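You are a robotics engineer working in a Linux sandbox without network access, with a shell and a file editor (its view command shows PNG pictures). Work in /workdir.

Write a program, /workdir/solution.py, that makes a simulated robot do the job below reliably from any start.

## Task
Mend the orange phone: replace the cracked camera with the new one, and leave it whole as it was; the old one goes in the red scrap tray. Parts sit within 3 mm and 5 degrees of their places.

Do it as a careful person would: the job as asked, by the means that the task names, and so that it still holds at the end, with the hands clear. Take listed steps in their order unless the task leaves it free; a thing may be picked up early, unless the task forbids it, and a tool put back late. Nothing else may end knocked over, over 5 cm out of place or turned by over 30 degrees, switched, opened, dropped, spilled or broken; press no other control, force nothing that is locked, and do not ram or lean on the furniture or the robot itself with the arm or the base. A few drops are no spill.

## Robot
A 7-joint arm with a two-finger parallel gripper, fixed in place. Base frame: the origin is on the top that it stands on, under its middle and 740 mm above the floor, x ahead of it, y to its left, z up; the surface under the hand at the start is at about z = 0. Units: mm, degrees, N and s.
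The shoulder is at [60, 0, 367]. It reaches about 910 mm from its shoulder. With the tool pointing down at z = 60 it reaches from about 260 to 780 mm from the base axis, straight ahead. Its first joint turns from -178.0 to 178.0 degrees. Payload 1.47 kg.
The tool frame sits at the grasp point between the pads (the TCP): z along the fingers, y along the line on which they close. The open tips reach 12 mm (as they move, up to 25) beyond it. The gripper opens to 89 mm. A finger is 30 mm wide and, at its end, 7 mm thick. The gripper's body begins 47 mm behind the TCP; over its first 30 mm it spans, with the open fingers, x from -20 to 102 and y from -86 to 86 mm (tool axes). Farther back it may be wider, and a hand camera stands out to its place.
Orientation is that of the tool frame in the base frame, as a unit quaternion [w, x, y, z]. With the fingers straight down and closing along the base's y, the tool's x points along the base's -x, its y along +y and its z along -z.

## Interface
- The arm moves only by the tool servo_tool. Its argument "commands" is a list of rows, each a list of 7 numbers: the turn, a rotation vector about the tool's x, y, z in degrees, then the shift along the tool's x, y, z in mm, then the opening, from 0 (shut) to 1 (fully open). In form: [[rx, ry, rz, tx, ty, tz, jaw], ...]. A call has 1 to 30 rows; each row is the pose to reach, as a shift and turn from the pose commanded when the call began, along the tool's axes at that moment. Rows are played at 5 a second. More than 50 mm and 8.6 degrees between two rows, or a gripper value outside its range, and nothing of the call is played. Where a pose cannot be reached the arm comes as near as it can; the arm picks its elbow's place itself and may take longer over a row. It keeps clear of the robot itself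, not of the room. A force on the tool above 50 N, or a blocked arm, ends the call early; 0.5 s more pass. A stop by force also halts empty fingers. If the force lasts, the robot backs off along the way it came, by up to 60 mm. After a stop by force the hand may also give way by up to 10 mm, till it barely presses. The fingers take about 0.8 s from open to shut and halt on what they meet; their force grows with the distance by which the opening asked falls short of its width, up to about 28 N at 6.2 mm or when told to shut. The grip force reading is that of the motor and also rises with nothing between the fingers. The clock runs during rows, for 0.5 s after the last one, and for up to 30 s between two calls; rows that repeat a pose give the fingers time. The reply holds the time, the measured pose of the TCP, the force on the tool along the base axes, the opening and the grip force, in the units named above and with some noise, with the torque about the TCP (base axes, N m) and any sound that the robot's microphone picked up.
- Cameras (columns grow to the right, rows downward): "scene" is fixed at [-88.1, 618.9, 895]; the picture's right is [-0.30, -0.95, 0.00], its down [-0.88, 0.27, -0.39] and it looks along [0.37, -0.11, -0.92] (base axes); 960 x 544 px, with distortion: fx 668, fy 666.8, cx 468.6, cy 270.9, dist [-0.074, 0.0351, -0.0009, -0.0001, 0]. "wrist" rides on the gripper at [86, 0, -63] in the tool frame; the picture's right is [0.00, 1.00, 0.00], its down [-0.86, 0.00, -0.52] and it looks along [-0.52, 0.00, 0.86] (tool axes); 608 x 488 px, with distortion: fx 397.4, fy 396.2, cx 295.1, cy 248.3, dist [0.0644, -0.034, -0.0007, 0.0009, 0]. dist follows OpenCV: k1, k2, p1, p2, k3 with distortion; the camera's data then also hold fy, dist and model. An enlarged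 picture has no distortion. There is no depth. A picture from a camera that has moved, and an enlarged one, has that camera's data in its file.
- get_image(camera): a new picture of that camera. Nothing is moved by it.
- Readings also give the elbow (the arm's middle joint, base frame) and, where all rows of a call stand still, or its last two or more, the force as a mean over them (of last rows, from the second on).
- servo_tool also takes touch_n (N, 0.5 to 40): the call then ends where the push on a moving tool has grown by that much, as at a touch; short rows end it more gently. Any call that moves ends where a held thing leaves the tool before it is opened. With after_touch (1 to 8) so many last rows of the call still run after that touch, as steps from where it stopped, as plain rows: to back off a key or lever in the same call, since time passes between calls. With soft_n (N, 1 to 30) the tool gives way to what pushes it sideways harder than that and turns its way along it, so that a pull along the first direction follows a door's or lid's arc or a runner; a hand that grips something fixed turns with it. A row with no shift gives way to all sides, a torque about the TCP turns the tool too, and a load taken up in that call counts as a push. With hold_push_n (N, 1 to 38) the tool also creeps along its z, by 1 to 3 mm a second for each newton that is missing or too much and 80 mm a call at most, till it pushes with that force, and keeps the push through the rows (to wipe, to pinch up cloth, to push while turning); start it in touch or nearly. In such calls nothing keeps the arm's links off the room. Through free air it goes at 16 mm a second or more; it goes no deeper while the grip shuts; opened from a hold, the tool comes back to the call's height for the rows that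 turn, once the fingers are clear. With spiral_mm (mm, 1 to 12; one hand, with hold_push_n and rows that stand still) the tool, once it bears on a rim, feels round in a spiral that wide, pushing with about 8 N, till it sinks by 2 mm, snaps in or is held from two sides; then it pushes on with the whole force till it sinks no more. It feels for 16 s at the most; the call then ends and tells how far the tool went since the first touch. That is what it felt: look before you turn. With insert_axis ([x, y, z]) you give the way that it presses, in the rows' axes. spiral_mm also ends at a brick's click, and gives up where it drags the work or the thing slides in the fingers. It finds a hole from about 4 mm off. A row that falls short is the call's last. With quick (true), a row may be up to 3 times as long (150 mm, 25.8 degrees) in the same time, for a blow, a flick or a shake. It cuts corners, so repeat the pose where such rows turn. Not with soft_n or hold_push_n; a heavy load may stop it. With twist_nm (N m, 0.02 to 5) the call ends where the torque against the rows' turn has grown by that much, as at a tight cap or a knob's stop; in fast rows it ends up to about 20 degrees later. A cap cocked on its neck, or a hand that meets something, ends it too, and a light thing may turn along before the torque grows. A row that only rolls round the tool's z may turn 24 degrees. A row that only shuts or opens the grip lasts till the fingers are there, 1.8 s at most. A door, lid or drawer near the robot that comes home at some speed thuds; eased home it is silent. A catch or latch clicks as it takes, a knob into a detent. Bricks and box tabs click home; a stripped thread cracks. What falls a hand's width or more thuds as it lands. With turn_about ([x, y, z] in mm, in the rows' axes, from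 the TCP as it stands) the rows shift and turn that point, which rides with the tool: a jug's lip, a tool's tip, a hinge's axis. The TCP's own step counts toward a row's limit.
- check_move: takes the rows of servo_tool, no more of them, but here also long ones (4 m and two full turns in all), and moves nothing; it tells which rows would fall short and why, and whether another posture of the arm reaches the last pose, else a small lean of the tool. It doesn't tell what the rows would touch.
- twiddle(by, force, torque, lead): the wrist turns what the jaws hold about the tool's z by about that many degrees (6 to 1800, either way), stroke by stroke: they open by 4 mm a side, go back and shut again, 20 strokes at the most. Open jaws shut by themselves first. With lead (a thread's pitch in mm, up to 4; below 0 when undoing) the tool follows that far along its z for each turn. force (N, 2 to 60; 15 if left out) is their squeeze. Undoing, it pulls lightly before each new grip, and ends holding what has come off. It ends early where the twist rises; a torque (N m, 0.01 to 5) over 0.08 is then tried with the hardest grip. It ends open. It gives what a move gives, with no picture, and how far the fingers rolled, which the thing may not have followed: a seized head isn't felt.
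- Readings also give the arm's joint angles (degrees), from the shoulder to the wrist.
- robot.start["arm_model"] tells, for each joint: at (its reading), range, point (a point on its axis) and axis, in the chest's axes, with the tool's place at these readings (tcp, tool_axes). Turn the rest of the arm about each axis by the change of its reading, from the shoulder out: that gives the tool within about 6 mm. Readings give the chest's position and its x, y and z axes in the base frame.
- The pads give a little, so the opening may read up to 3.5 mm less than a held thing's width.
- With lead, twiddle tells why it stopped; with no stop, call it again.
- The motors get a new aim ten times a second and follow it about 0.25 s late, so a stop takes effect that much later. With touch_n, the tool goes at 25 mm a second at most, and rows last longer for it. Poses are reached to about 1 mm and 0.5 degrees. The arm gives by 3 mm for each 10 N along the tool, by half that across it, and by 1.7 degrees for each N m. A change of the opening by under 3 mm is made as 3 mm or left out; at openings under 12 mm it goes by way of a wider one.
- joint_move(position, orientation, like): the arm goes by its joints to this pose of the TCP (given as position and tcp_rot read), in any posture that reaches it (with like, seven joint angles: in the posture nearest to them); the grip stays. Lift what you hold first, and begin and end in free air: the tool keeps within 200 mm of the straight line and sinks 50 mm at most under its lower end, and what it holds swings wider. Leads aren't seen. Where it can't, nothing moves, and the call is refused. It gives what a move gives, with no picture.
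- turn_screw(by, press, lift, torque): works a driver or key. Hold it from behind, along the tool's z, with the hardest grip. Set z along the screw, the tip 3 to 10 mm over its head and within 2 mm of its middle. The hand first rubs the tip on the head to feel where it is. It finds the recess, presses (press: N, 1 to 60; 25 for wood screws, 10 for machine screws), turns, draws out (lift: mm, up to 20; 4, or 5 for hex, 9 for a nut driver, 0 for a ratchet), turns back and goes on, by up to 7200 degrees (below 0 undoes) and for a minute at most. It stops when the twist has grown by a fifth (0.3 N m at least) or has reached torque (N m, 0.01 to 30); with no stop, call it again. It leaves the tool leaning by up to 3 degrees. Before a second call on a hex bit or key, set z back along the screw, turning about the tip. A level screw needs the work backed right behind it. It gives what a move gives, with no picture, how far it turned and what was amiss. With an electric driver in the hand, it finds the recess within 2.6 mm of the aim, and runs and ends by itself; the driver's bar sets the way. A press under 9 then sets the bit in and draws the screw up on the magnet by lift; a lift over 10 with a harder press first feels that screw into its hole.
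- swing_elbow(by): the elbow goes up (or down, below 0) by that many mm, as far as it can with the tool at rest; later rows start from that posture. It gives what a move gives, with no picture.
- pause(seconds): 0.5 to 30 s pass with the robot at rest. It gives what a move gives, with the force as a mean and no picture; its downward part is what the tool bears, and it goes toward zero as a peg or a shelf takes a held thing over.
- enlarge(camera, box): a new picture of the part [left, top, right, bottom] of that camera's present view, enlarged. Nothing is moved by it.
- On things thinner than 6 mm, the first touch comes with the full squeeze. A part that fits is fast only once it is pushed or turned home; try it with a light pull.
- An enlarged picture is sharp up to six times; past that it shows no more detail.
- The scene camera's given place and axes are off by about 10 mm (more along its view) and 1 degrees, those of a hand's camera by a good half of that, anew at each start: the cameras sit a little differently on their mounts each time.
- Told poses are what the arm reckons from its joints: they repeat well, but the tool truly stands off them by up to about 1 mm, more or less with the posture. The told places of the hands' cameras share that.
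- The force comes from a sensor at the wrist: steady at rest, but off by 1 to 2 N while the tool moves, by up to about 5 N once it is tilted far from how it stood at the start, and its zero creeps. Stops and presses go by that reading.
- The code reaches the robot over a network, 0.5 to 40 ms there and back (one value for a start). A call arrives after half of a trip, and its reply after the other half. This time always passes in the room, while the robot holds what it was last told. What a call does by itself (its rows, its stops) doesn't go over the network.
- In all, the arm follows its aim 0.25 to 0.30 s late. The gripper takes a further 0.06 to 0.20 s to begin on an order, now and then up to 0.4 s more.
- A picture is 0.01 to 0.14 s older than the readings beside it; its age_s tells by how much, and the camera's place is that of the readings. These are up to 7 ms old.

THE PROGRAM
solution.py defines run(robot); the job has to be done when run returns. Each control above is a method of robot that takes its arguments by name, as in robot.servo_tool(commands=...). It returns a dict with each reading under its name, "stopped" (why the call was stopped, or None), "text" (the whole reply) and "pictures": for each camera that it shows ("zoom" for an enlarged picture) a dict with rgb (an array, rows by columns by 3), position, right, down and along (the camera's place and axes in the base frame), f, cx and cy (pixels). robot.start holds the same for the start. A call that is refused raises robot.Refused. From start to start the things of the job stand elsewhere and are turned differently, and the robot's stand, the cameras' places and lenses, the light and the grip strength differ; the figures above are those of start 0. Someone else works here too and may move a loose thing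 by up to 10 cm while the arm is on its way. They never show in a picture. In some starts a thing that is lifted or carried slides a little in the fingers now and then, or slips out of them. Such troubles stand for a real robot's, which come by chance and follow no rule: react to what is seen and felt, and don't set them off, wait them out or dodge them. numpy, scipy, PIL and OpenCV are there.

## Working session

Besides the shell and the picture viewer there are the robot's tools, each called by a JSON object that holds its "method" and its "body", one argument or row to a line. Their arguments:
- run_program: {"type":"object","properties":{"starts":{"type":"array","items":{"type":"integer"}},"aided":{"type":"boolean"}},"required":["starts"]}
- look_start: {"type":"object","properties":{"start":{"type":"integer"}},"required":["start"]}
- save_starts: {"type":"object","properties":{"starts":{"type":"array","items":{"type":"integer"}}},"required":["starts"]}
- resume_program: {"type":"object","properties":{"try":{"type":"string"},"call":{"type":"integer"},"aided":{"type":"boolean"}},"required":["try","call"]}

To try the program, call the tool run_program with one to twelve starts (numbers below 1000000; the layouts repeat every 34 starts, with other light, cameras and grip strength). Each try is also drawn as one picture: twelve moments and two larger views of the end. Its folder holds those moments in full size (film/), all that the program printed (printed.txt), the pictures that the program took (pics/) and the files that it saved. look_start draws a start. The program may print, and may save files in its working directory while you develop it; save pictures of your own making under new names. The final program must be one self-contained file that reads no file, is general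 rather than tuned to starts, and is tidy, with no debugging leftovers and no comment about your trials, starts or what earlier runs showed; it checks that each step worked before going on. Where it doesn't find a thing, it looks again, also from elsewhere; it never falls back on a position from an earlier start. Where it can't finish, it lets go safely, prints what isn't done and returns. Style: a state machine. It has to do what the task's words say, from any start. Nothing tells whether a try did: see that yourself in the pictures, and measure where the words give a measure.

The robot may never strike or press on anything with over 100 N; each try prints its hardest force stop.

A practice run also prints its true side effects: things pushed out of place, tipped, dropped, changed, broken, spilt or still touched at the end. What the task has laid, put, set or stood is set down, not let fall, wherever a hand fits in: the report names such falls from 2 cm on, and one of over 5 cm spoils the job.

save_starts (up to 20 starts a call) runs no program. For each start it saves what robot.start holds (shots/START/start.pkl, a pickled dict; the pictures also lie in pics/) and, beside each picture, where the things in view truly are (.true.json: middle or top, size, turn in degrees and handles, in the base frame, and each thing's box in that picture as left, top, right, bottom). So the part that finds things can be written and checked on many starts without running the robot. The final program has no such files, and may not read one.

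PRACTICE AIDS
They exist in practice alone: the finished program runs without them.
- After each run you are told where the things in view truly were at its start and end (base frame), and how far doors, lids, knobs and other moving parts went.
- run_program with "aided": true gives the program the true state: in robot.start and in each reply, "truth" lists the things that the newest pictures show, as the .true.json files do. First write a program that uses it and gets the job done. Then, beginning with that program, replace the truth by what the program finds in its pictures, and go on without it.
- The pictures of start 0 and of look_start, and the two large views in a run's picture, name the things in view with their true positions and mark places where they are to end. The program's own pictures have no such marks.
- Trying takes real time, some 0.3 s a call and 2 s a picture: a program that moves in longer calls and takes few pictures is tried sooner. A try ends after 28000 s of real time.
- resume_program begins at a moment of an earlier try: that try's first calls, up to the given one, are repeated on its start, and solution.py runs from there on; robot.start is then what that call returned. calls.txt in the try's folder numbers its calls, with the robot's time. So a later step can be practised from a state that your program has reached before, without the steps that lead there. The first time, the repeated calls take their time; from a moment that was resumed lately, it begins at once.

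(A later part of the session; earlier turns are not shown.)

```bash
cd /workdir; sed -n 1,380p dev/job.py
```

```text
# ---------------------------------------------------------------- the parts

def is_white(image):
    return (image.min(axis=-1) > 90) & (np.ptp(image, axis=-1) < 0.3 * image.max(axis=-1))


def is_grey(image):
    return np.ptp(image, axis=-1) < 0.4 * image.max(axis=-1) + 12


def shows_crack(view, pose):
    """Whether light lines cross the dark ring of a camera's lens."""
    ring = [(*(3.2 * direction(angle)), 0) for angle in range(0, 360, 3)]
    corners = [(a, b, 0) for a in (-5.2, 5.2) for b in (-5.2, 5.2)]
    lens, frame = (view.sample(view.project(apply(pose, places))[None])[0, :, 0] for places in (ring, corners))
    return np.mean(lens > 0.6 * np.median(frame)) > 0.03


@dataclass(eq=False)
class Part:
    """A part of the phone. Its frame is that of its shape, with x toward the phone's camera end."""

    name: str
    shape: Shape
    colour: Callable
    length: float
    width: float
    thickness: float
    seat: np.ndarray
    tool_height: float          # of the TCP over the part's top
    entry: float                # how far above its seat the part is still free
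    slack: tuple                # how it may have shifted and turned in the fingers
    heading: float = 180.0
    pad_offset: float = 0.0     # where the part lies along the tool's x
    play: float = 9.0           # how much wider than the part the fingers open
    loose_tool_height: float = None
    squeeze: float = 0.0        # the opening asked in a grip: a soft part is not squeezed flat
    attitude: str = "up"        # for a camera also down, leaning or standing
    seated: bool = True
    astray: bool = False        # it left the fingers and may lie in the way
    place: np.ndarray = None
    attempts: int = 0

    @property
    def is_camera(self):
        return self.shape is CAMERA

    @property
    def is_flat(self):
        return self.attitude in ("up", "down")

    @property
    def seat_gap(self):
        """A part that rests higher than this over its seat has caught on a rim."""
        return 2.2 + self.entry / 10

    @property
    def face(self):
        return CAMERA_BACK if self.attitude == "down" else self.shape

    def grasp(self, turn=0.0, offset=None, lean=0.0):
        """The tool's pose on the part; the fingers' lowest corner goes as deep with a lean as without."""
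        pose, depth = hand_pose(0, 0, 0, self.heading + turn, lean), tip_depth(self.width)
        x, y, _ = apply(pose, (self.pad_offset if offset is None else offset, 0, depth))
        lowest = apply(pose, [(-15, 0, depth), (15, 0, depth)])[:, 2].min()
        height = self.tool_height if self.seated or self.loose_tool_height is None else self.loose_tool_height
        return moved(pose, (-x, -y, height - depth - lowest))

    def corners(self):
        return np.array(list(product((-0.5, 0.5), (-0.5, 0.5), (0, -1)))) * (self.length, self.width, self.thickness)

    def block(self):
        return Block(flat(*self.place[:3, 3], yaw_of(self.place)), self.length, self.width)


def camera_part(name, seated):
    return Part(name, CAMERA, is_gold, 12.8, 12.8, 4.4, flat(48, 15, 30.7), 21.7, 6, (1, 3, 0.3, 1, 0.01, 2),
                heading=90, pad_offset=-6, play=5, seated=seated)


def phone_layers():
    """What covers the camera, from the outside in."""
    return [
        Part("bumper case", CASE, is_orange, 124.6, 61.6, 11.0, flat(0, 0, CASE_HEIGHT), 11.7, 13,
             (4, 1, 2, 0.01, 2, 2), loose_tool_height=12.7, squeeze=44),
        Part("rear shell", SHELL, is_white, 121, 58, 9.9, flat(0, 0, 34.1), 14.3, 13, (4, 1, 2, 0.01, 2, 2)),
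        Part("top shield", SHIELD, is_grey, 37.7, 54, 8.6, flat(36.7, 0, 33.0), 17.5, 11, (4, 1, 1.5, 0.01, 2, 2)),
        Part("lens bracket", BRACKET, is_grey, 14, 48, 5.6, flat(48, 0, 32.2), 19.5, 8, (3, 1, 0.7, 0.01, 1.5, 2)),
    ]


# ---------------------------------------------------------------- the job

BATTERY_HEIGHT, CARRY_HEIGHT, TRAVEL_HEIGHT, SAFE_HEIGHT = 30.5, 41.0, 90.0, 370.0
TIP_GAP = 0.8           # between the fingertips and what a camera lies on
CORNER_OFFSET = -11.0   # a leaning hand holds a part at the corner of its fingers
HOVER = 22.0            # the last look at a part is taken from this far above its grasp
MOST_ATTEMPTS = 14
PHONE_GOLD = [Block(flat(14, 0, 30.5), 9, 50), Block(flat(26.3, -12.7, 31), 9.5, 13.5),
              Block(flat(47.5, 15, 26.6), 5, 11)]      # battery label, SIM reader, contact in the socket


class Repair:
    """The state machine. Each state is a method that returns the next one, or None at the end."""

    def __init__(self, robot):
        self.robot = robot
        self.hand = Hand(robot)
        self.eyes = Eyes(self.hand)
        self.bench = None
        self.layers = phone_layers()
        self.old, self.new = camera_part("cracked camera", True), camera_part("new camera", False)
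        self.part = self.new    # the part being worked on
        self.hold = None        # its pose in the tool frame while it is gripped
        self.measured = self.new_ready = self.scrapped = False
        self.setups = 0
        self.trouble = None

    def run(self):
        state = self.find_phone
        while state is not None:
            try:
                state = state()
            except (Trouble, self.robot.Refused) as trouble:
                self.trouble = trouble
                state = self.recover

    # ------------------------------------------------------------ states: getting one's bearings

    def find_phone(self):
        hand = self.hand
        self.setups += 1
        if self.setups > 4:
            return self.give_up
        hand.frame = np.eye(4)
        hand.rise(SAFE_HEIGHT, 40)
        room = Grid((-900, -900), (900, 900), 3.0)
        for swing in (0, 35, -70, -35, 140):
            if swing:
                hand.travel(flat(0, 0, 0, swing) @ hand.pose)
            picture = self.robot.get_image(camera="scene")["pictures"]["scene"]
            phone = spot_phone(View(picture, camera_pose(picture)), room)
            if phone is None:
                phone = spot_phone(self.eyes.look(), room)
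            if phone is not None:
                hand.frame = flat(*phone[:2, 3], 0, yaw_of(phone))
                return self.measure_jig
        raise Trouble("the phone does not show")

    def measure_jig(self):
        hand, eyes = self.hand, self.eyes
        hand.unwind(hand_pose(-60, -20, SAFE_HEIGHT))
        grid = Grid.around((-40, 0), 170, 2.0)
        eyes.gains = eyes.gains * BENCH_COLOUR / bench_colour(*eyes.look().plan(grid, 0))
        phone = spot_phone(eyes.look(), grid)
        if phone is None:
            raise Trouble("the phone is not where it seemed to be")
        hand.frame = hand.frame @ flat(*phone[:2, 3], 0, yaw_of(phone))
        views = []
        for stop in ((0, 60, 160), (0, -60, 160), (5, 0, 125), (0, 0, 130, 135), (0, 0, 130, 90), (0, 0, 140, 50)):
            hand.travel(hand_pose(*stop))
            hand.rest(1)
            views.append(eyes.look())
        error, jig, share = calibrate(views)
        if share < 0.5:
            raise Trouble("the jig's screws could not be measured")
        eyes.error, hand.frame = eyes.error @ error, hand.frame @ jig
        self.measured = True
        return self.choose_step

    # ------------------------------------------------------------ states: what comes next

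    def choose_step(self):
        self.part, state = self.next_step()
        self.part.attempts += 1
        if self.part.attempts > MOST_ATTEMPTS:
            return self.give_up
        self.survey()
        return state

    def next_step(self):
        if not self.new_ready:
            return self.new, self.check_new_camera
        if self.old.seated:
            for part in self.layers + [self.old]:
                if part.seated:
                    return part, self.pull_off
                if part.astray:
                    return part, self.fetch
        if not self.scrapped:
            return self.old, self.fetch
        for part in [self.new] + self.layers[::-1]:
            if not part.seated:
                return part, self.fetch
        return self.old, self.final_check

    def deliver(self):
        """Where the part in the hand goes."""
        part = self.part
        if part is self.old:
            return self.scrap if self.bench.tray is not None else self.lay_aside
        if part.attitude == "down" and abs(self.hold[0, 3] - CORNER_OFFSET) < 3 and abs(self.lean_of_hold()) < 3:
            return self.stand_on_edge
        return self.seat if self.scrapped and self.is_held_square() else self.lay_aside

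    def recover(self):
        """Sets down what the hand still holds and takes the hand up."""
        hand = self.hand
        hand.unload()
        if self.hold is not None:
            if self.holding() and not self.part.seated:
                try:
                    self.lay_aside()
                except (Trouble, self.robot.Refused):
                    if self.holding():
                        hand.touch_down(hand.height, 3, 2)
            if self.hold is not None:
                self.release()
                self.part.astray = True
        hand.shift((0, 0, max(TRAVEL_HEIGHT - hand.height, 10)), 15)
        return self.choose_step if self.measured else self.find_phone

    def give_up(self):
        missing = [] if self.scrapped else ["the cracked camera is not in the scrap tray"]
        missing += [f"the {part.name} is not fitted" for part in [self.new] + self.layers[::-1] if not part.seated]
        print(f"Not done: {'; '.join(missing) or 'the last check'}. The last trouble: {self.trouble}.")
        self.hand.shift((0, 0, max(200 - self.hand.height, 0)))
        return None

    # ------------------------------------------------------------ states: taking a part

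    def check_new_camera(self):
        self.locate()
        self.new_ready = self.new.attitude == "up"
        return self.choose_step if self.new_ready else self.pick_up

    def pull_off(self):
        part, hand = self.part, self.hand
        hand.sounds = ""
        self.grip(part.seat, part.grasp(), part.width + part.play)
        self.measure_hold(part.slack[:3] + (0.01, 0.01, 2))
        part.seat = self.eyes.tool @ self.hold
        hand.shift((0, 0, CARRY_HEIGHT + part.thickness - part.seat[2, 3]), 2)
        part.seated = not (self.holding() or hand.heard("pop"))
        if not self.holding():
            raise Trouble(f"the {part.name} slipped")
        return self.deliver

    def fetch(self):
        self.locate()
        if self.part is self.old and self.bench.in_tray(self.old.place[:3, 3]):
            self.scrapped = True
            return self.choose_step
        return self.pick_up

    def pick_up(self):
        part = self.part
        grasp, opening = self.plan_grasp()
        self.grip(part.place, grasp, opening)
        self.hand.shift((0, 0, 8), 2)
        if not self.holding():
            raise Trouble(f"the {part.name} slipped")
        return self.deliver

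    # ------------------------------------------------------------ states: putting a part somewhere

    def lay_aside(self):
        part = self.part
        if part.attitude == "standing":
            stances = [(0, 55), (30, 55), (-30, 55)]
        else:
            heading = part.heading if part.is_camera else yaw_of(inverse(self.hold))
            stances = [(heading, self.lean_of_hold()), (heading + 180, self.lean_of_hold())]
        spots = self.free_spots()
        goal = self.first_clear((self.resting_pose(spot, *stance) for stance in stances for spot in spots), 6)
        if goal is None:
            raise Trouble(f"there is no room for the {part.name}")
        self.set_down(goal)
        return self.choose_step

    def scrap(self):
        tray = self.bench.tray
        spots = apply(tray, [(x, y, -TRAY_DEPTH) for x, y in ((-8, 0), (-8, 15), (-8, -15), (8, 0))])
        outward = self.hand.bearing(tray) - yaw_of(self.hand.frame)
        stances = [(heading, 0) for heading in (90, 135, 180, 45)] + [(outward, lean) for lean in (12, 22, 32, 42)]
        goal = self.first_clear((self.resting_pose(spot, *stance) for stance in stances for spot in spots), 5)
        if goal is None:
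            raise Trouble("the scrap tray is out of reach")
        self.carry_over(goal)
        seen = find_tray([self.eyes.look()], Grid.around(tray[:2, 3], 130, 1.5))
        if seen is None:
            raise Trouble("the scrap tray has moved")
        if np.linalg.norm(seen[:2, 3] - tray[:2, 3]) > 8:
            self.bench.tray = seen
            return self.scrap
        self.set_down(goal)
        return self.choose_step

    def stand_on_edge(self):
        """The first half of turning the camera over, on top of the phone, where the hand can lie almost level."""
        part, hand = self.part, self.hand
        poses = (self.resting_pose((x, 0, self.phone_top()), heading, lean)
                 for heading in (0, -20, 15) for lean in (80, 76) for x in (-20, -5))
        goal = self.first_clear(poses, 2, over=PHONE.pose[:3, 3])
        if goal is None:
            raise Trouble("there is no room to turn the new camera over")
        self.set_down(goal)
        part.attitude = "standing"
        hand.rise(TRAVEL_HEIGHT + 30)
        hand.go(hand_pose(*hand.pose[:3, 3], yaw_of(goal)))
        self.straighten()
        self.grip(part.place, part.grasp(offset=CORNER_OFFSET), part.width + 8)
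        return self.lay_aside

    def seat(self):
        part, hand = self.part, self.hand
        self.sight_jig(part.heading)
        self.carry_over(part.seat @ inverse(self.hold))
        if self.is_squashed():
            self.let_spring_back()
        for twist in (0, 0.6, -0.6):
            self.measure_hold(part.slack)
            if not self.is_held_square():
                return self.lay_aside
            if self.insert(part.seat @ flat(0, 0, 0, twist) @ inverse(self.hold)):
                self.press()
                self.release()
                return self.check_seat if hand.snapped() else self.press_from_above
            self.carry_over(part.seat @ inverse(self.hold))
        raise Trouble(f"the {part.name} does not go in")

    def press_from_above(self):
        part, hand = self.part, self.hand
        hand.set_opening(0)
        hand.go(part.seat @ hand_pose(0, 0, tip_depth(0) + 8, part.heading), 10)
        if hand.touch_down(8 + 2) and hand.height < part.seat[2, 3] + tip_depth(0) + part.seat_gap + 1:
            self.press()
        hand.shift((0, 0, 20), 5)
        return self.check_seat

    def check_seat(self):
        part = self.part
        self.hand.opening = min(part.width + 30, OPEN)
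        self.approach(moved(part.seat @ part.grasp(), (0, 0, HOVER)))
        pose, share = self.refit(part.seat, part.slack)
        part.seated = share > 0.5 and self.is_at_seat(pose)
        if not part.seated:
            part.place = pose
            raise Trouble(f"the {part.name} does not sit right")
        if part.length > 30:
            self.follow_phone(pose)
        return self.choose_step

    def final_check(self):
        self.locate()
        self.scrapped = self.bench.in_tray(self.old.place[:3, 3])
        return None if self.scrapped else self.choose_step

    # ------------------------------------------------------------ handling a part

    def holding(self):
        """The fingers' width tells, save with a squashed part, which has to be seen."""
        part, hand = self.part, self.hand
        if self.hold is None or hand.opening != part.squeeze:
            return False
        if not self.is_squashed():
            return hand.width > 3.5
        view = self.eyes.look()
        top = view.tool @ flat(27, 0, self.hold[2, 3])
        beside = np.vstack([patch(14, 1, y=side * (hand.width / 2 + 3)) for side in (-1, 1)])
        between = patch(14, hand.width - 6)
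        return share_of(part.colour, view, top, between) > 0.8 and share_of(part.colour, view, top, beside) < 0.3

    def is_squashed(self):
        return self.part.squeeze > 0 and self.hand.width < self.part.width - 4

    def let_spring_back(self):
        """The rubber case takes its shape again close above the phone; it is lowered slowly while it does."""
```

```bash
cd /workdir; sed -n 380,782p dev/job.py
```

```text
        """The rubber case takes its shape again close above the phone; it is lowered slowly while it does."""
        part, hand = self.part, self.hand
        depth = tip_depth(hand.width)
        hand.go(moved(part.seat @ inverse(self.hold), (0, 0, part.entry + 2)), 1)
        hand.close(part.squeeze)
        self.hold = moved(self.hold, (0, 0, tip_depth(hand.width) - depth))
        if self.is_squashed():
            raise Trouble(f"the {part.name} has lost its shape")

    def lean_of_hold(self):
        """The hand's lean at which the part lies level."""
        return float(np.degrees(np.arcsin(self.hold[0, 2])))

    def is_held_square(self):
        """Whether the part lies in the fingers so that they fit into the phone with it."""
        part = self.part
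        off = inverse(part.grasp()) @ inverse(self.hold)
        along, deep = (3, 1.3) if part.is_camera else (6, 5)
        return (part.attitude == "up" and abs(off[0, 3]) < along and abs(off[2, 3]) < deep
                and np.linalg.norm(turn_of(off)) < 6)

    def is_at_seat(self, pose):
        off = apply(inverse(self.part.seat) @ pose, self.part.corners()) - self.part.corners()
        return np.abs(off[:, :2]).max() < 3.5 and np.abs(off[:, 2]).max() < 2.2

    def follow_phone(self, pose):
        """The phone has some play in its jig: moves the outer parts' seats along with the part just fitted."""
        before = self.part.seat
        drift = flat(*pose[:2, 3], 0, yaw_of(pose)) @ inverse(flat(*before[:2, 3], 0, yaw_of(before)))
        for part in self.layers[:self.layers.index(self.part) + 1]:
            part.seat = drift @ part.seat

    def sight_jig(self, heading=180.0):
        """The told pose of the tool strays with the arm's posture: fits the frame to the jig's screws anew."""
        if self.hold is None:
            self.approach(hand_pose(*(8 * direction(heading)), TRAVEL_HEIGHT + 20, heading))
        else:
            self.carry_over(hand_pose(*(8 * direction(heading)), CARRY_HEIGHT, heading))
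        self.hand.rest(1)
        view, pose = self.eyes.look(), flat(0, 0, SCREW_HEIGHT)
        for reach in (3.5, 1.5):
            pose, share = fit([view], SCREWS, pose, (3, 3, 3, 0.01, 0.01, 0.2), reach, 1.0)
        if share > 0.4:
            self.hand.frame = self.hand.frame @ flat(*pose[:2, 3], pose[2, 3] - SCREW_HEIGHT, yaw_of(pose))

    def refit(self, guess, slack, reach=4.0):
        """Takes a close look at the part; gives its pose and the share of its edges that were found."""
        part = self.part
        self.hand.rest(1)
        view = self.eyes.look_at(guess, part.length + 24, part.width + 24)
        best, best_share = guess, 0.0
        for slide in (0, -4, 4, -8, 8):
            pose, share = fit([view], part.face, moved(guess, slide * view.tool[:3, 0]), slack, reach, 0.4)
            if share > best_share:
                best, best_share = pose, share
            if share > 0.75:
                break
        return best, best_share

    def measure_hold(self, slack):
        pose, share = self.refit(self.hand.pose @ self.hold, slack)
        hold = inverse(self.eyes.tool) @ pose
        if share < 0.5 or not self.holding():
            raise Trouble(f"the {self.part.name} does not show in the fingers")
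        self.hold = hold

    def grip(self, place, grasp, opening):
        part, hand = self.part, self.hand
        hand.opening = opening
        self.approach(moved(place @ grasp, (0, 0, HOVER)))
        if part.is_flat:
            place, share = self.refit(place, (4, 4, 0.01 if part.seated else part.slack[2], 0.01, 0.01, 4))
            if share < 0.5:
                raise Trouble(f"the {part.name} is not where it was")
        goal = place @ grasp
        hand.go(moved(goal, (0, 0, part.thickness + 5 if part.is_flat else 16)), 10)
        if hand.sink(moved(goal, (0, 0, -5 * part.is_camera)), 3):
            early = hand.height + TIP_GAP - goal[2, 3]
            if early > 4.4:
                raise Trouble(f"a finger met something beside the {part.name}")
            if early < 1.2:
                hand.shift((0, 0, TIP_GAP))
                if part.is_camera and early > (-1.2 if JIG.beside(place[:3, 3]) < 15 else -3):
                    place = moved(place, (0, 0, early))
        hand.close(part.squeeze)
        self.hold = inverse(hand.pose) @ place
        if not self.holding() or hand.width > max(part.width + 2.5, 19):
            raise Trouble(f"the fingers missed the {part.name}")

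    def insert(self, home):
        """Lowers the part into its place, feeling round for it if need be; true if it is ready to be pressed home."""
        hand = self.hand
        hand.go(moved(home, (0, 0, self.part.entry + 2)), 5)
        hand.settle(moved(home, (0, 0, self.part.entry + 2)), 0.3, 4)
        hand.sounds = ""
        hand.sink(moved(home, (0, 0, -2)))
        if hand.height > home[2, 3] + self.part.seat_gap and self.holding():
            hand.rest(3, hold_push_n=6, spiral_mm=3)
            hand.unload()
        if not self.holding():
            raise Trouble(f"the {self.part.name} slipped")
        return hand.height < home[2, 3] + self.part.seat_gap

    def press(self):
        for force in (8, 14, 20, 26, 32, 38):
            if self.hand.snapped():
                break
            self.hand.rest(5, hold_push_n=force, soft_n=2)
        self.hand.unload()

    def release(self):
        part, hand = self.part, self.hand
        pose = hand.pose @ self.hold
        middle = apply(pose, part.corners()).mean(axis=0)
        top = self.support(middle) + part.thickness
        if PHONE.beside(middle) < 0:
            top = min(top, pose[2, 3])
        part.place, self.hold = flat(*middle[:2], top, yaw_of(pose)), None
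        hand.set_opening(max(hand.width, part.width) + part.play, 3)
        hand.shift((0, 0, 20), 5)

    def resting_pose(self, spot, heading, lean):
        """The tool's pose with the part over a spot and the lowest point of both at the spot's level."""
        pose = hand_pose(0, 0, 0, heading, lean)
        corners = apply(pose @ self.hold, self.part.corners())
        tips = apply(pose, [(x, 0, tip_depth(self.hand.width)) for x in (-15, 15)])
        return moved(pose, np.subtract(spot, (*corners.mean(axis=0)[:2], min(corners[:, 2].min(), tips[:, 2].min()))))

    def carry_over(self, goal):
        """Carries the part, just high enough to clear the phone, until it is above a pose."""
        heading = yaw_of(goal)
        level = self.resting_pose((0, 0, CARRY_HEIGHT + 11 * self.is_squashed()), heading, 0)[2, 3]
        leaning = tilt_of(goal) < 172
        above = placed(goal, (*goal[:2, 3], max(level + 5 * leaning, goal[2, 3] + 10)))
        self.approach(hand_pose(*above[:3, 3], heading) if leaning else above, level, 20)
        if leaning:
            self.hand.go(above, 10)
        if not self.holding():
            raise Trouble(f"the {self.part.name} was lost on the way")

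    def set_down(self, goal):
        hand = self.hand
        if np.linalg.norm(hand.pose[:2, 3] - goal[:2, 3]) > 3 or np.linalg.norm(hand.offset_to(goal)[:3]) > 3:
            self.carry_over(goal)
        met = hand.touch_down(hand.height - goal[2, 3] - 6, 6, 3) or hand.touch_down(11, 3)
        if not (met and self.holding()):
            raise Trouble(f"the {self.part.name} did not come to rest")
        if hand.height > goal[2, 3] + 4.5:
            self.bench.bumps.append(Block(flat(*goal[:2, 3], TRAY_HEIGHT), self.part.length, self.part.width))
            raise Trouble(f"something lies under the {self.part.name}")
        self.release()
        self.part.astray = False

    # ------------------------------------------------------------ finding room

    def phone_top(self):
        return max([BATTERY_HEIGHT] + [part.seat[2, 3] for part in self.layers[:2] if part.seated])

    def support(self, place):
        if Block(PHONE.pose, 121, 58).beside(place) < 0:
            return self.phone_top()
        return SCREW_HEIGHT if JIG.beside(place) < 0 else self.bench.level(place)

    def loose_blocks(self):
        return [part.block() for part in self.layers + [self.old, self.new]
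                if part is not self.part and not part.seated and part.place is not None]

    def clearance(self, poses, opening, over=None):
        """The hand's room at these poses; what lies under the place "over" bears the part and is not in the way."""
        blocks = [block for block in self.loose_blocks() + [PHONE] if over is None or block.beside(over) > 0]
        return self.bench.clearance(poses, opening, blocks)

    def first_clear(self, poses, room, over=None):
        opening = max(self.hand.width, self.part.width) + self.part.play
        for pose in poses:
            if self.hand.reaches(pose) and self.clearance([pose], opening, over)[0] > room:
                return pose
        return None

    def free_spots(self):
        """Places where the part would lie level with room round it, the best first."""
        part, bench = self.part, self.bench
        spots = Grid((-220, -230), (110, 260), 5.0).points(0).reshape(-1, 3)
        under = spots[:, None] + patch(part.length, part.width)
        margin = 26 if part.is_camera else 11
        on_mat, on_table = bench.room(bench.mat, under) > margin, bench.room(bench.table, under) > margin
        bare = morph(bench.table | bench.mat, cv2.MORPH_CLOSE, 9, bench.grid)
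        free = bench.room(bare, spots[:, None] + patch(30, part.width + 24)) > 5
        for block in bench.blocks(self.loose_blocks()):
            free &= block.beside(under).min(axis=1) > (26 if block.half.max() < 7 else margin + 4)
        spots[:, 2] = MAT_HEIGHT * on_mat
        cost = np.linalg.norm(spots - (-10, 0, 0), axis=1) + 150 * on_table
        return [spots[k] for k in np.argsort(cost) if free[k] and (on_mat[k] or on_table[k])]

    def plan_grasp(self):
        """The grasp on a loose part that is nearest to the wanted one and leaves the fingers room, and its opening."""
        part = self.part
        wanted = CORNER_OFFSET if part.attitude in ("down", "standing") else part.pad_offset
        sides = (0, 90, 180, 270) if part.is_camera and part.is_flat else (0, 180)
        stances = [(offset, 0) for offset in (wanted, *np.linspace(-1, 1, 13) * (8 + 0.4 * part.length))]
        stances += [(side * CORNER_OFFSET, side * lean) for side in (1, -1) for lean in (6, 10, 14, 18, 24)]
        over = part.place[:3, 3] if part.place[2, 3] > part.thickness + 7 else None
        best, best_cost = None, np.inf
        for skew in (0, 12, -12, 24, -24, 38, -38) if part.is_camera else (0,):
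            opening = np.abs(direction(skew)).sum() * part.width + part.play + (1.5 if part.is_flat else 4)
            options = [(side, *stance) for side in sides for stance in stances]
            poses = [part.place @ part.grasp(side + skew, offset, lean) for side, offset, lean in options]
            for (side, offset, lean), pose, room in zip(options, poses, self.clearance(poses, opening, over)):
                cost = (abs(offset - wanted) / 3 + (skew / 12) ** 2 + abs(wrap(yaw_of(pose) - part.heading)) / 200
                        + abs(lean) / 2 + 2 * max(4 - room, 0) + 2 * (side != 0 and not part.is_camera))
                if cost < best_cost and room > 0 and self.hand.reaches(pose):
                    best, best_cost = (side, skew, offset, lean, opening), cost
        if best is None:
            raise Trouble(f"the fingers have no room round the {part.name}")
        side, skew, offset, lean, opening = best
        if part.is_camera:
            part.place, side = part.place @ flat(0, 0, 0, side), 0
        return part.grasp(side + skew, offset, lean), opening

    def approach(self, goal, level=TRAVEL_HEIGHT, step=40.0):
        """Goes to a pose by way of a level; a turn that has no room on the way is made over the jig."""
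        hand = self.hand
        above = moved(goal, (0, 0, max(level - goal[2, 3], 0)))
        if self.hold is not None:
            hand.rise(level, 3)
        if np.linalg.norm(hand.pose[:2, 3] - goal[:2, 3]) > 8 or np.linalg.norm(hand.offset_to(goal)[:3]) > 8:
            hand.rise(level, step / 3)
            if self.bench is not None and self.bench.clearance(hand.route(above, 15), hand.opening, []).min() < 3:
                for pose in (hand.pose, above):
                    hand.travel(placed(pose, (-40, 0, pose[2, 3])), step)
            hand.travel(above, step)
        if np.linalg.norm(hand.offset_to(goal)) > 2:
            hand.go(goal, step / 3)

    def straighten(self):
        if self.hand.is_twisted():
            self.hand.rise(SAFE_HEIGHT - 100, 40)
            self.hand.unwind(hand_pose(-60, -20, SAFE_HEIGHT, 135))

    def overview(self, side):
        self.hand.rise(TRAVEL_HEIGHT)
        self.hand.opening = OPEN
        if abs(wrap(yaw_of(self.hand.pose) - 180)) > 30 or tilt_of(self.hand.pose) < 145:
            self.approach(hand_pose(-30, 0, 200, yaw_of(self.hand.pose)))
            self.straighten()
        self.approach(hand_pose(-20, 85 * side, 340, lean=25))

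    def survey(self):
        views = []
        for side in (-1, 1):
            self.overview(side)
            views.append(self.eyes.look())
        if self.bench is None:
            self.bench = Bench(views)
        else:
            self.bench.update(views)
        self.sight_jig()

    # ------------------------------------------------------------ finding a loose part

    def look_from(self, x, y, z):
        """Takes the open hand to a place near this one from which it can look down."""
        offsets = sorted(product(range(-160, 161, 20), repeat=2), key=lambda offset: np.hypot(*offset))
        for pose in (hand_pose(x + dx, y + dy, z) for dx, dy in offsets):
            if self.hand.reaches(pose) and self.bench.clearance([pose], OPEN, [])[0] > 8:
                self.hand.opening = OPEN
                self.approach(pose)
                self.hand.rest(1)
                return
        raise Trouble(f"the {self.part.name} lies out of sight")

    def locate(self):
        """Finds the loose part: where it was last seen, else all over the bench."""
        part = self.part
        inspect = self.inspect_camera if part.is_camera else self.inspect_layer
        guess, part.place = part.place, None
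        if guess is not None:
            part.place = inspect(guess)
        for side in (1, -1):
            if part.place is None:
                self.overview(side)
                guesses = self.camera_guesses() if part.is_camera else self.layer_guesses()
                self.sight_jig()
                part.place = next((pose for pose in map(inspect, guesses) if pose is not None), None)
        if part.place is None:
            raise Trouble(f"the {part.name} does not show")

    def layer_guesses(self):
        part, view = self.part, self.eyes.look()
        step = 1.5 if part.length > 100 else 0.9
        yaws = range(0, 360, 4 if part.length > 100 else 6)
        found = []
        for grid, z in ((Grid((-270, -330), (250, 330), step), part.thickness + 1),
                        (Grid((-100, -70), (100, 70), step), part.seat[2, 3] + 4)):
            for guess in search(view, part.shape, grid, z, yaws, 4):
                pose, share = fit([view], part.shape, guess, (9, 9, 9, 6, 6, 9))
                found.append((share * (0.3 + self.colour_share(view, pose)), pose))
        return [pose for _, pose in sorted(found, key=lambda entry: -entry[0])[:4]]

    def colour_share(self, view, pose):
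        part = self.part
        strip = patch(2, 0.7 * part.width, x=-0.44 * part.length + 0.02 * part.length * (part.length > 30))
        return share_of(part.colour, view, pose, strip)

    def inspect_layer(self, guess):
        part = self.part
        x, y, z = guess[:3, 3]
        self.look_from(x, y, z + 60 + 0.55 * part.length)
        view = self.eyes.look_at(guess, part.length + 50, part.width + 50)
        yaws = yaw_of(guess) + np.add.outer((0, 180), np.arange(-24, 25, 3)).ravel()
        grid = Grid.around((x, y), part.shape.radius + 30, 0.5 + part.length / 250)
        best, best_share = None, 0.62
        for pose in search(view, part.shape, grid, z, yaws) + [guess]:
            for reach in (5, 2):
                pose, share = fit([view], part.shape, pose, (5, 5, 3, 2, 2, 5), reach)
            if share > best_share and self.colour_share(view, pose) > 0.5:
                best, best_share = pose, share
        if best is not None and tilt_of(best) < 4:
            level = self.bench.level(best[:3, 3]) + part.thickness
            if abs(level - best[2, 3]) < 4:
                best = flat(*view.slide_to(best[:3, 3], level), yaw_of(best))
        return best

    def gold_patches(self, view, grid, z, gap):
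        """Patches of gold of a camera's size, other than the phone's own gold and the other camera."""
        image, valid = view.plan(grid, z)
        gold = is_gold(cv2.GaussianBlur(image, (0, 0), 0.9)) & valid
        other = self.old if self.part is self.new else self.new
        place = other.seat if other.seated else other.place
        for block in PHONE_GOLD + ([] if place is None else [Block(place, 16, 16)]):
            gold &= block.beside(view.slide_to(grid.points(z), block.pose[2, 3])) > 0
        return [places for places in blobs(morph(gold, cv2.MORPH_CLOSE, gap, grid), grid, 14)
                if 7 < np.ptp(places, axis=0).max() < 26]

    def camera_guesses(self):
        grid = Grid((-280, -300), (260, 320), 0.7)
        found = []
        for view in self.eyes.quarters():
            for places in self.gold_patches(view, grid, 4, 8):
                place = np.r_[places.mean(axis=0), 4]
                if self.bench.read(self.bench.tall_gap, place) < 4:
                    continue
                for block, top in ((PHONE, self.phone_top()), (JIG, SCREW_HEIGHT)):
                    if block.beside(view.slide_to(place, top + 3)) < 0:
                        place = view.slide_to(place, top + 3)
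                        break
                found.append((min(len(places) * grid.step ** 2, 120), place))
        guesses = []
        for _, place in sorted(found, key=lambda entry: -entry[0]):
            if all(np.linalg.norm(place - guess[:3, 3]) > 12 for guess in guesses):
                guesses.append(flat(*place))
        return guesses[:5]

    def inspect_camera(self, guess):
        """The pose of the wanted camera if it lies near the guess; notes its attitude."""
        part = self.part
        x, y, z = guess[:3, 3]
        views, sights = [], []
        for side in (-1, 1):
            self.look_from(x + 20, y + 45 * side, z + 150)
            view = self.eyes.look_at(guess, 56, 56)
            patches = self.gold_patches(view, Grid.around((x, y), 28, 0.25), z, 4)
            if not patches:
                return None
            centre, sides, angle = cv2.minAreaRect(patches[0].astype(np.float32))
            views.append(view)
            sights.append((np.r_[centre, z], angle + 90 * (sides[0] < sides[1]), max(sides)))
        levels = np.arange(2.0, 46.0, 0.5)
        misses = [np.linalg.norm(views[0].slide_to(sights[0][0], level) - views[1].slide_to(sights[1][0], level))
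                  for level in levels]
        z = levels[np.argmin(misses)]
        middle = np.mean([view.slide_to(sight[0], z) for view, sight in zip(views, sights)], axis=0)
        for part.attitude in ("up", "down"):
            pose = self.fit_flat_camera(views, middle)
            if pose is not None:
                cracked = all(shows_crack(view, pose) for view in views)
                return pose if part.attitude == "down" or cracked == (part is self.old) else None
        if min(misses) > 5 or min(sight[2] for sight in sights) < 9:
            return None
        propped = any(block.beside(middle) < 10 for block in self.bench.blocks(self.loose_blocks()))
        part.attitude = "leaning" if propped else "standing"
        along = np.degrees(np.angle(sum(np.exp(2j * np.radians(sight[1])) for sight in sights))) / 2
        floor = self.bench.level(middle) if z < SCREW_HEIGHT + 2 else self.support(middle)
        return flat(*middle[:2], floor + part.thickness, along)

    def fit_flat_camera(self, views, middle):
        part = self.part
        top = self.support(middle) + part.thickness
        rim = [(a, b, 0) for a in (-5.4, 5.4) for b in (-5.4, 5.4)]
        for level in (top, middle[2]):
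            pose = search(views[0], part.face, Grid.around(middle, 15, 0.25), level, range(0, 90, 5), 1)[0]
            pose, share = fit(views, part.face, pose, (3, 3, 3, 1.5, 1.5, 9), 2)
            blank = np.mean([share_of(is_gold, view, pose, patch(6, 6)) for view in views])
            framed = np.mean([share_of(is_gold, view, pose, rim) for view in views])
            faced = blank > 0.8 if part.attitude == "down" else blank < 0.3
            if share > 0.7 and framed > 0.7 and tilt_of(pose) < 4 and faced:
                known = abs(top - pose[2, 3]) < 1.5 and PHONE.beside(middle) > 0
                return flat(*pose[:2, 3], top if known else pose[2, 3], yaw_of(pose))
        return None


def run(robot):
    Repair(robot).run()
```

```bash
cd /workdir; cat dev/bench.py dev/core.py
```

```text
# ---------------------------------------------------------------- the bench

BENCH_COLOUR = np.array([120.0, 140.0, 155.0])
MAT_HEIGHT, TRAY_HEIGHT, TRAY_DEPTH, PLATE_HEIGHT, POST_HEIGHT = 2.0, 16.0, 12.0, 3.0, 11.0


class Eyes:
    """The hand's camera, corrected for how it sits on its mount and for the colour of the light."""

    def __init__(self, hand):
        self.hand, self.robot = hand, hand.robot
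        self.lens = self.robot.start["pictures"]["wrist"]
        self.mount = inverse(tool_pose(self.robot.start)) @ camera_pose(self.lens)
        self.error = np.eye(4)
        self.gains = np.ones(3)
        self.tool = None    # the tool's pose in the last picture

    def view(self, picture):
        told = inverse(self.hand.frame) @ camera_pose(picture)
        self.tool = told @ inverse(self.mount)
        return View(picture, told @ self.error, self.tool, self.hand.width, self.gains)

    def look(self):
        return self.view(self.robot.get_image(camera="wrist")["pictures"]["wrist"])

    def enlarge(self, box):
        return self.view(self.robot.enlarge(camera="wrist", box=[int(edge) for edge in box])["pictures"]["zoom"])

    def look_at(self, pose, length, width):
        """An enlarged view of a rectangle."""
        view = View(self.lens, self.hand.pose @ self.mount @ self.error)
        pixels = view.project(apply(pose, patch(length, width)))
        scale = np.clip(np.max(np.ptp(pixels, axis=0) / view.size), 1 / 6, 0.99)
        size = view.size * scale
        corner = np.clip((pixels.min(0) + pixels.max(0) - size) / 2, 0, view.size - 1 - size)
        return self.enlarge(np.r_[corner, corner + size])

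    def quarters(self):
        size = np.array(self.lens["rgb"].shape[1::-1]) - 1
        return [self.enlarge(np.r_[size * corner, size * np.add(corner, 0.57)])
                for corner in ((0, 0), (0.43, 0), (0, 0.43), (0.43, 0.43))]


class Block:
    """A box that the hand has to keep off; its pose is that of its top face."""

    def __init__(self, pose, length, width):
        self.pose, self.half = pose, np.array([length, width]) / 2

    def beside(self, points):
        beyond = np.abs(apply(inverse(self.pose), points)[..., :2]) - self.half
        return np.linalg.norm(np.maximum(beyond, 0), axis=-1) + np.minimum(beyond.max(axis=-1), 0)

    def gap(self, points):
        above = points[..., 2] - self.pose[2, 3]
        return np.where(above > 0.3, np.maximum(self.beside(points), 2 + above), self.beside(points))


JIG, PHONE = Block(flat(0, 0, SCREW_HEIGHT), 158, 98), Block(flat(0, 0, CASE_HEIGHT), 134, 74)


def hand_outline(opening):
    """Points on the outside of the fingers and of the hand's body, in the tool frame."""
    tip = tip_depth(opening)
    fingers = [(x, side * (opening / 2 + share * (7 + 0.45 * rise)), tip - rise)
               for x in np.linspace(-15, 15, 7) for side in (-1, 1) for share in (0, 1) for rise in (0, 7, 15, 30)]
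    linkage = product((-20, 20), (-86, -43, 0, 43, 86), (-47,))
    camera = product((60, 104), (-28, 28), (-47, -77))
    wrist = [(*(58 * direction(angle)), z) for angle in range(0, 360, 30) for z in (-77, -130, -200)]
    return np.array(fingers), np.array([*linkage, *camera, *wrist], float)


def bench_colour(image, valid):
    plain = valid & ~(is_red(image) | is_orange(image) | is_blue(image) | is_green(image))
    return np.median(image[plain], axis=0)


def find_tray(views, grid):
    """The pose of the tray's rim, or None."""
    best, best_share = None, 0.55
    for view in views:
        for guess, turn in product(search(view, TRAY, grid, TRAY_HEIGHT, range(0, 180, 4), 4), (0, 180)):
            pose, share = fit([view], TRAY, guess @ flat(0, 0, 0, turn), (9, 9, 0.4, 0.01, 0.01, 9), 4)
            if share > best_share and share_of(is_red, view, pose, patch(55, 70, z=-TRAY_DEPTH)) > 0.6:
                best, best_share = pose, share
    return best


class Bench:
    """A map of what stands round the jig, made from views from above."""

    grid = Grid((-290, -400), (290, 400), 2.0)
    cells = grid.points(0)

    def __init__(self, views):
        """The first views, with no part laid out yet, show the tall things and how far the mat goes."""
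        self.stand = []     # the green plate for the new camera and the post on it
        image, seen = self.update(views)
        known = np.any([block.beside(self.cells) < 22 for block in self.blocks([PHONE])], axis=0)
        other = morph(seen & ~(self.table | is_red(image) | known), cv2.MORPH_OPEN, 14, self.grid)
        self.tall = self.hulls(morph(other, cv2.MORPH_CLOSE, 24, self.grid), 9000)
        self.tall |= np.maximum.accumulate(self.tall & (self.cells[..., 0] > 90), axis=1)
        self.tall_gap = self.distances(~self.tall)
        self.mat_area = self.hulls(self.mat & ~self.tall, 9000)

    def update(self, views):
        """Notes where the tray and the camera's stand are, and where bench and mat lie bare."""
        image, nearest = np.zeros(self.cells.shape, np.float32), np.full(self.grid.shape, np.inf)
        for view in views:
            plan, valid = view.plan(self.grid, 0)
            distance = np.where(valid, np.linalg.norm(self.cells - view.pose[:3, 3], axis=-1), np.inf)
            plan *= BENCH_COLOUR / bench_colour(plan, valid & (self.cells[..., 0] < 100))
            image[distance < nearest] = plan[distance < nearest]
            nearest = np.minimum(nearest, distance)
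        image, seen = cv2.GaussianBlur(image, (0, 0), 0.8), np.isfinite(nearest)
        self.tray, self.bumps = find_tray(views, self.grid), []
        for places in blobs(is_green(image) & (JIG.beside(self.cells) > 0), self.grid, 900):
            centre, sides, angle = cv2.minAreaRect(places.astype(np.float32))
            if 34 < min(sides) <= max(sides) < 54:
                self.stand = [Block(flat(*centre, PLATE_HEIGHT, angle), 46, 46),
                              Block(flat(*centre, POST_HEIGHT, angle), 13, 13)]
        tone = np.log((image + 4) / BENCH_COLOUR)
        table = seen & (np.ptp(tone, axis=-1) < 0.14) & (np.abs(tone.mean(axis=-1)) < 0.8)
        self.table = morph(table, cv2.MORPH_CLOSE, 5, self.grid)
        mat = morph(is_red(image), cv2.MORPH_CLOSE, 5, self.grid)
        if self.tray is not None:
            mat &= Block(self.tray, 90, 106).beside(self.cells) > 4
        self.mat = morph(mat, cv2.MORPH_OPEN, 10, self.grid)
        return image, seen

    def hulls(self, mask, least):
        filled = np.zeros(self.grid.shape, np.uint8)
        for places in blobs(mask, self.grid, least):
            cv2.drawContours(filled, [cv2.convexHull(np.int32(self.grid.cell(places)))], 0, 1, -1)
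        return filled > 0

    def distances(self, mask):
        return cv2.distanceTransform(mask.astype(np.uint8), cv2.DIST_L2, 5) * self.grid.step

    def room(self, mask, places):
        """For each row of places, how far the nearest of them is from the edge of a bare area."""
        return self.read(self.distances(mask & ~self.tall), places).min(axis=-1)

    def read(self, layer, places):
        cells = np.clip(np.round(self.grid.cell(places)).astype(int), 0, np.array(self.grid.shape[::-1]) - 1)
        return layer[cells[..., 1], cells[..., 0]]

    def level(self, place):
        """The height of what a thing at this place would lie on."""
        if self.in_tray(place):
            return self.tray[2, 3] - TRAY_DEPTH
        mat = MAT_HEIGHT if self.read(self.mat_area, place) else 0.0
        return max([mat] + [block.pose[2, 3] for block in self.stand if block.beside(place) < 0])

    def in_tray(self, place):
        return self.tray is not None and Block(self.tray, 77, 93).beside(np.r_[place[:2], 0]) < 0

    def blocks(self, loose):
        walls = []
        if self.tray is not None:
            walls = [Block(self.tray @ flat(x, y, 0), length, width) for x, y, length, width in
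                     ((40, 0, 6, 101), (-40, 0, 6, 101), (0, 48, 85, 6), (0, -48, 85, 6))]
        return [JIG] + self.stand + self.bumps + walls + loose

    def clearance(self, poses, opening, loose):
        """For each pose of the tool, the room that its fingers have; the body counts for less, as it needs more."""
        fingers, body = hand_outline(opening)
        poses = np.asarray(poses)
        points = np.einsum("nij,pj->npi", poses[:, :3, :3], np.vstack([fingers, body])) + poses[:, None, :3, 3]
        behind_leaflet = points - np.maximum(points[..., 2:], 0) * [0.3, 0, 0]
        gaps = np.min([self.read(self.tall_gap, behind_leaflet)] + [block.gap(points) for block in self.blocks(loose)], 0)
        gaps[:, len(fingers):] -= 5
        return gaps.min(axis=1)
"""Mends the orange phone: strips it down to the cracked camera, scraps that, fits the new one and closes it up.

All places are in the frame of the phone's jig: x toward the phone's camera end, y to its left, z up from the bench.
"""
from dataclasses import dataclass
from itertools import product
from typing import Callable

import cv2
import numpy as np
from scipy.ndimage import gaussian_filter1d
from scipy.optimize import least_squares
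from scipy.spatial.transform import Rotation

OPEN = 88.8
SHOULDER = np.array([60.0, 0.0, 367.0])


# ---------------------------------------------------------------- geometry

def rigid(shift=(0, 0, 0), turn=(0, 0, 0)):
    """A 4 x 4 pose from a shift (mm) and a rotation vector (degrees)."""
    pose = np.eye(4)
    pose[:3, :3] = Rotation.from_rotvec(np.asarray(turn, float), degrees=True).as_matrix()
    pose[:3, 3] = shift
    return pose


def flat(x, y, z, yaw=0.0):
    return rigid((x, y, z), (0, 0, yaw))


def hand_pose(x, y, z, heading=180.0, lean=0.0):
    """Fingers down, hand camera toward heading; lean tips the hand away from its camera."""
    return flat(x, y, z, heading) @ rigid(turn=(0, -lean, 0)) @ rigid(turn=(180, 0, 0))


def moved(pose, shift):
    return rigid(shift) @ pose


def placed(pose, place):
    return moved(pose, place - pose[:3, 3])


def apply(pose, points):
    return np.asarray(points, float) @ pose[:3, :3].T + pose[:3, 3]


def inverse(pose):
    return np.linalg.inv(pose)


def turn_of(pose):
    return Rotation.from_matrix(pose[:3, :3]).as_rotvec(degrees=True)


def yaw_of(pose):
    return float(np.degrees(np.arctan2(pose[1, 0], pose[0, 0])))


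def tilt_of(pose):
    return float(np.degrees(np.arccos(np.clip(pose[2, 2], -1, 1))))


def wrap(angle, period=360.0):
    return (angle + period / 2) % period - period / 2


def direction(angle):
    return np.array([np.cos(np.radians(angle)), np.sin(np.radians(angle))])


def tool_pose(reading):
    w, x, y, z = reading["tcp_rot"]
    pose = rigid(reading["position"])
    pose[:3, :3] = Rotation.from_quat([x, y, z, w]).as_matrix()
    return pose


def camera_pose(picture):
    pose = rigid(picture["position"])
    axes = np.column_stack([picture["right"], picture["down"], picture["along"]])
    pose[:3, :3] = Rotation.from_matrix(axes).as_matrix()
    return pose


def tip_depth(opening):
    """How far the fingertips reach beyond the TCP."""
    return float(np.interp(opening, [0, 12, 18, 27, 36, 44, 52.8, 61.9, 76.1, 88.8],
                           [24.5, 25.2, 25.3, 25.05, 24.5, 23.7, 22.5, 20.8, 16.8, 12.2]))


# ---------------------------------------------------------------- pictures

class View:
    """One picture with the pose of its camera and, for the hand's camera, of the fingers in front of it."""

    def __init__(self, picture, pose, tool=None, opening=OPEN, gains=(1, 1, 1)):
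        self.rgb = np.asarray(picture["rgb"], np.float32) * np.asarray(gains, np.float32)
        self.pose, self.tool, self.opening = pose, tool, opening
        self.focal = np.array([picture["f"], picture.get("fy", picture["f"])], float)
        self.centre = np.array([picture["cx"], picture["cy"]], float)
        self.dist = np.asarray(picture.get("dist", np.zeros(5)), float)
        self.size = np.array(self.rgb.shape[1::-1])

    def project(self, points, pose=None):
        local = apply(inverse(self.pose if pose is None else pose), points)
        depth = np.maximum(local[..., 2], 1e-3)
        x, y = np.clip(local[..., 0] / depth, -1.6, 1.6), np.clip(local[..., 1] / depth, -1.6, 1.6)
        k1, k2, p1, p2, k3 = self.dist
        r2 = np.minimum(x * x + y * y, 2.2)
        gain = 1 + r2 * (k1 + r2 * (k2 + r2 * k3))
        bent = np.stack([x * gain + 2 * p1 * x * y + p2 * (r2 + 2 * x * x),
                         y * gain + p1 * (r2 + 2 * y * y) + 2 * p2 * x * y], -1)
        return bent * self.focal + self.centre

    def sees(self, points):
        """Which points lie in the picture and not behind a finger."""
        pixels = self.project(points)
        seen = np.all((pixels >= 2) & (pixels <= self.size - 3), -1)
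        if self.tool is not None:
            eye = apply(inverse(self.tool), self.pose[:3, 3])
            sight = apply(inverse(self.tool), points) - eye
            for x in (17, 0, -15):
                share = (x - eye[0]) / np.minimum(sight[..., 0], -1e-6)
                rise = tip_depth(self.opening) + 1 - eye[2] - share * sight[..., 2]
                beside = np.abs(eye[1] + share * sight[..., 1]) - self.opening / 2
                seen &= ~((share < 1) & (rise > 0) & (beside > -1.2) & (beside < 11 + 0.8 * rise))
        return seen

    def slide_to(self, points, z):
        """Where the lines of sight through points meet the level z."""
        eye = self.pose[:3, 3]
        return eye + (points - eye) * (z - eye[2]) / (points[..., 2:] - eye[2])

    def sample(self, pixels):
        pixels = pixels.astype(np.float32)
        return cv2.remap(self.rgb, pixels[..., 0], pixels[..., 1], cv2.INTER_LINEAR, borderMode=cv2.BORDER_REPLICATE)

    def plan(self, grid, z):
        """The picture as seen from straight above on the level z, and where it holds."""
        points = grid.points(z)
        return self.sample(self.project(points)), self.sees(points)


class Grid:
    """A raster over the bench: columns run along x, rows along y."""

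    def __init__(self, low, high, step):
        self.low, self.step = np.asarray(low, float), step
        self.shape = tuple(np.ceil((np.asarray(high) - self.low) / step).astype(int)[::-1] + 1)

    @classmethod
    def around(cls, centre, half, step):
        return cls(np.asarray(centre[:2]) - half, np.asarray(centre[:2]) + half, step)

    def points(self, z):
        rows, columns = np.indices(self.shape)
        return np.dstack([self.place(np.dstack([columns, rows])), np.full(self.shape, z)])

    def place(self, cells):
        return self.low + np.asarray(cells, float) * self.step

    def cell(self, places):
        return (np.asarray(places, float)[..., :2] - self.low) / self.step
```

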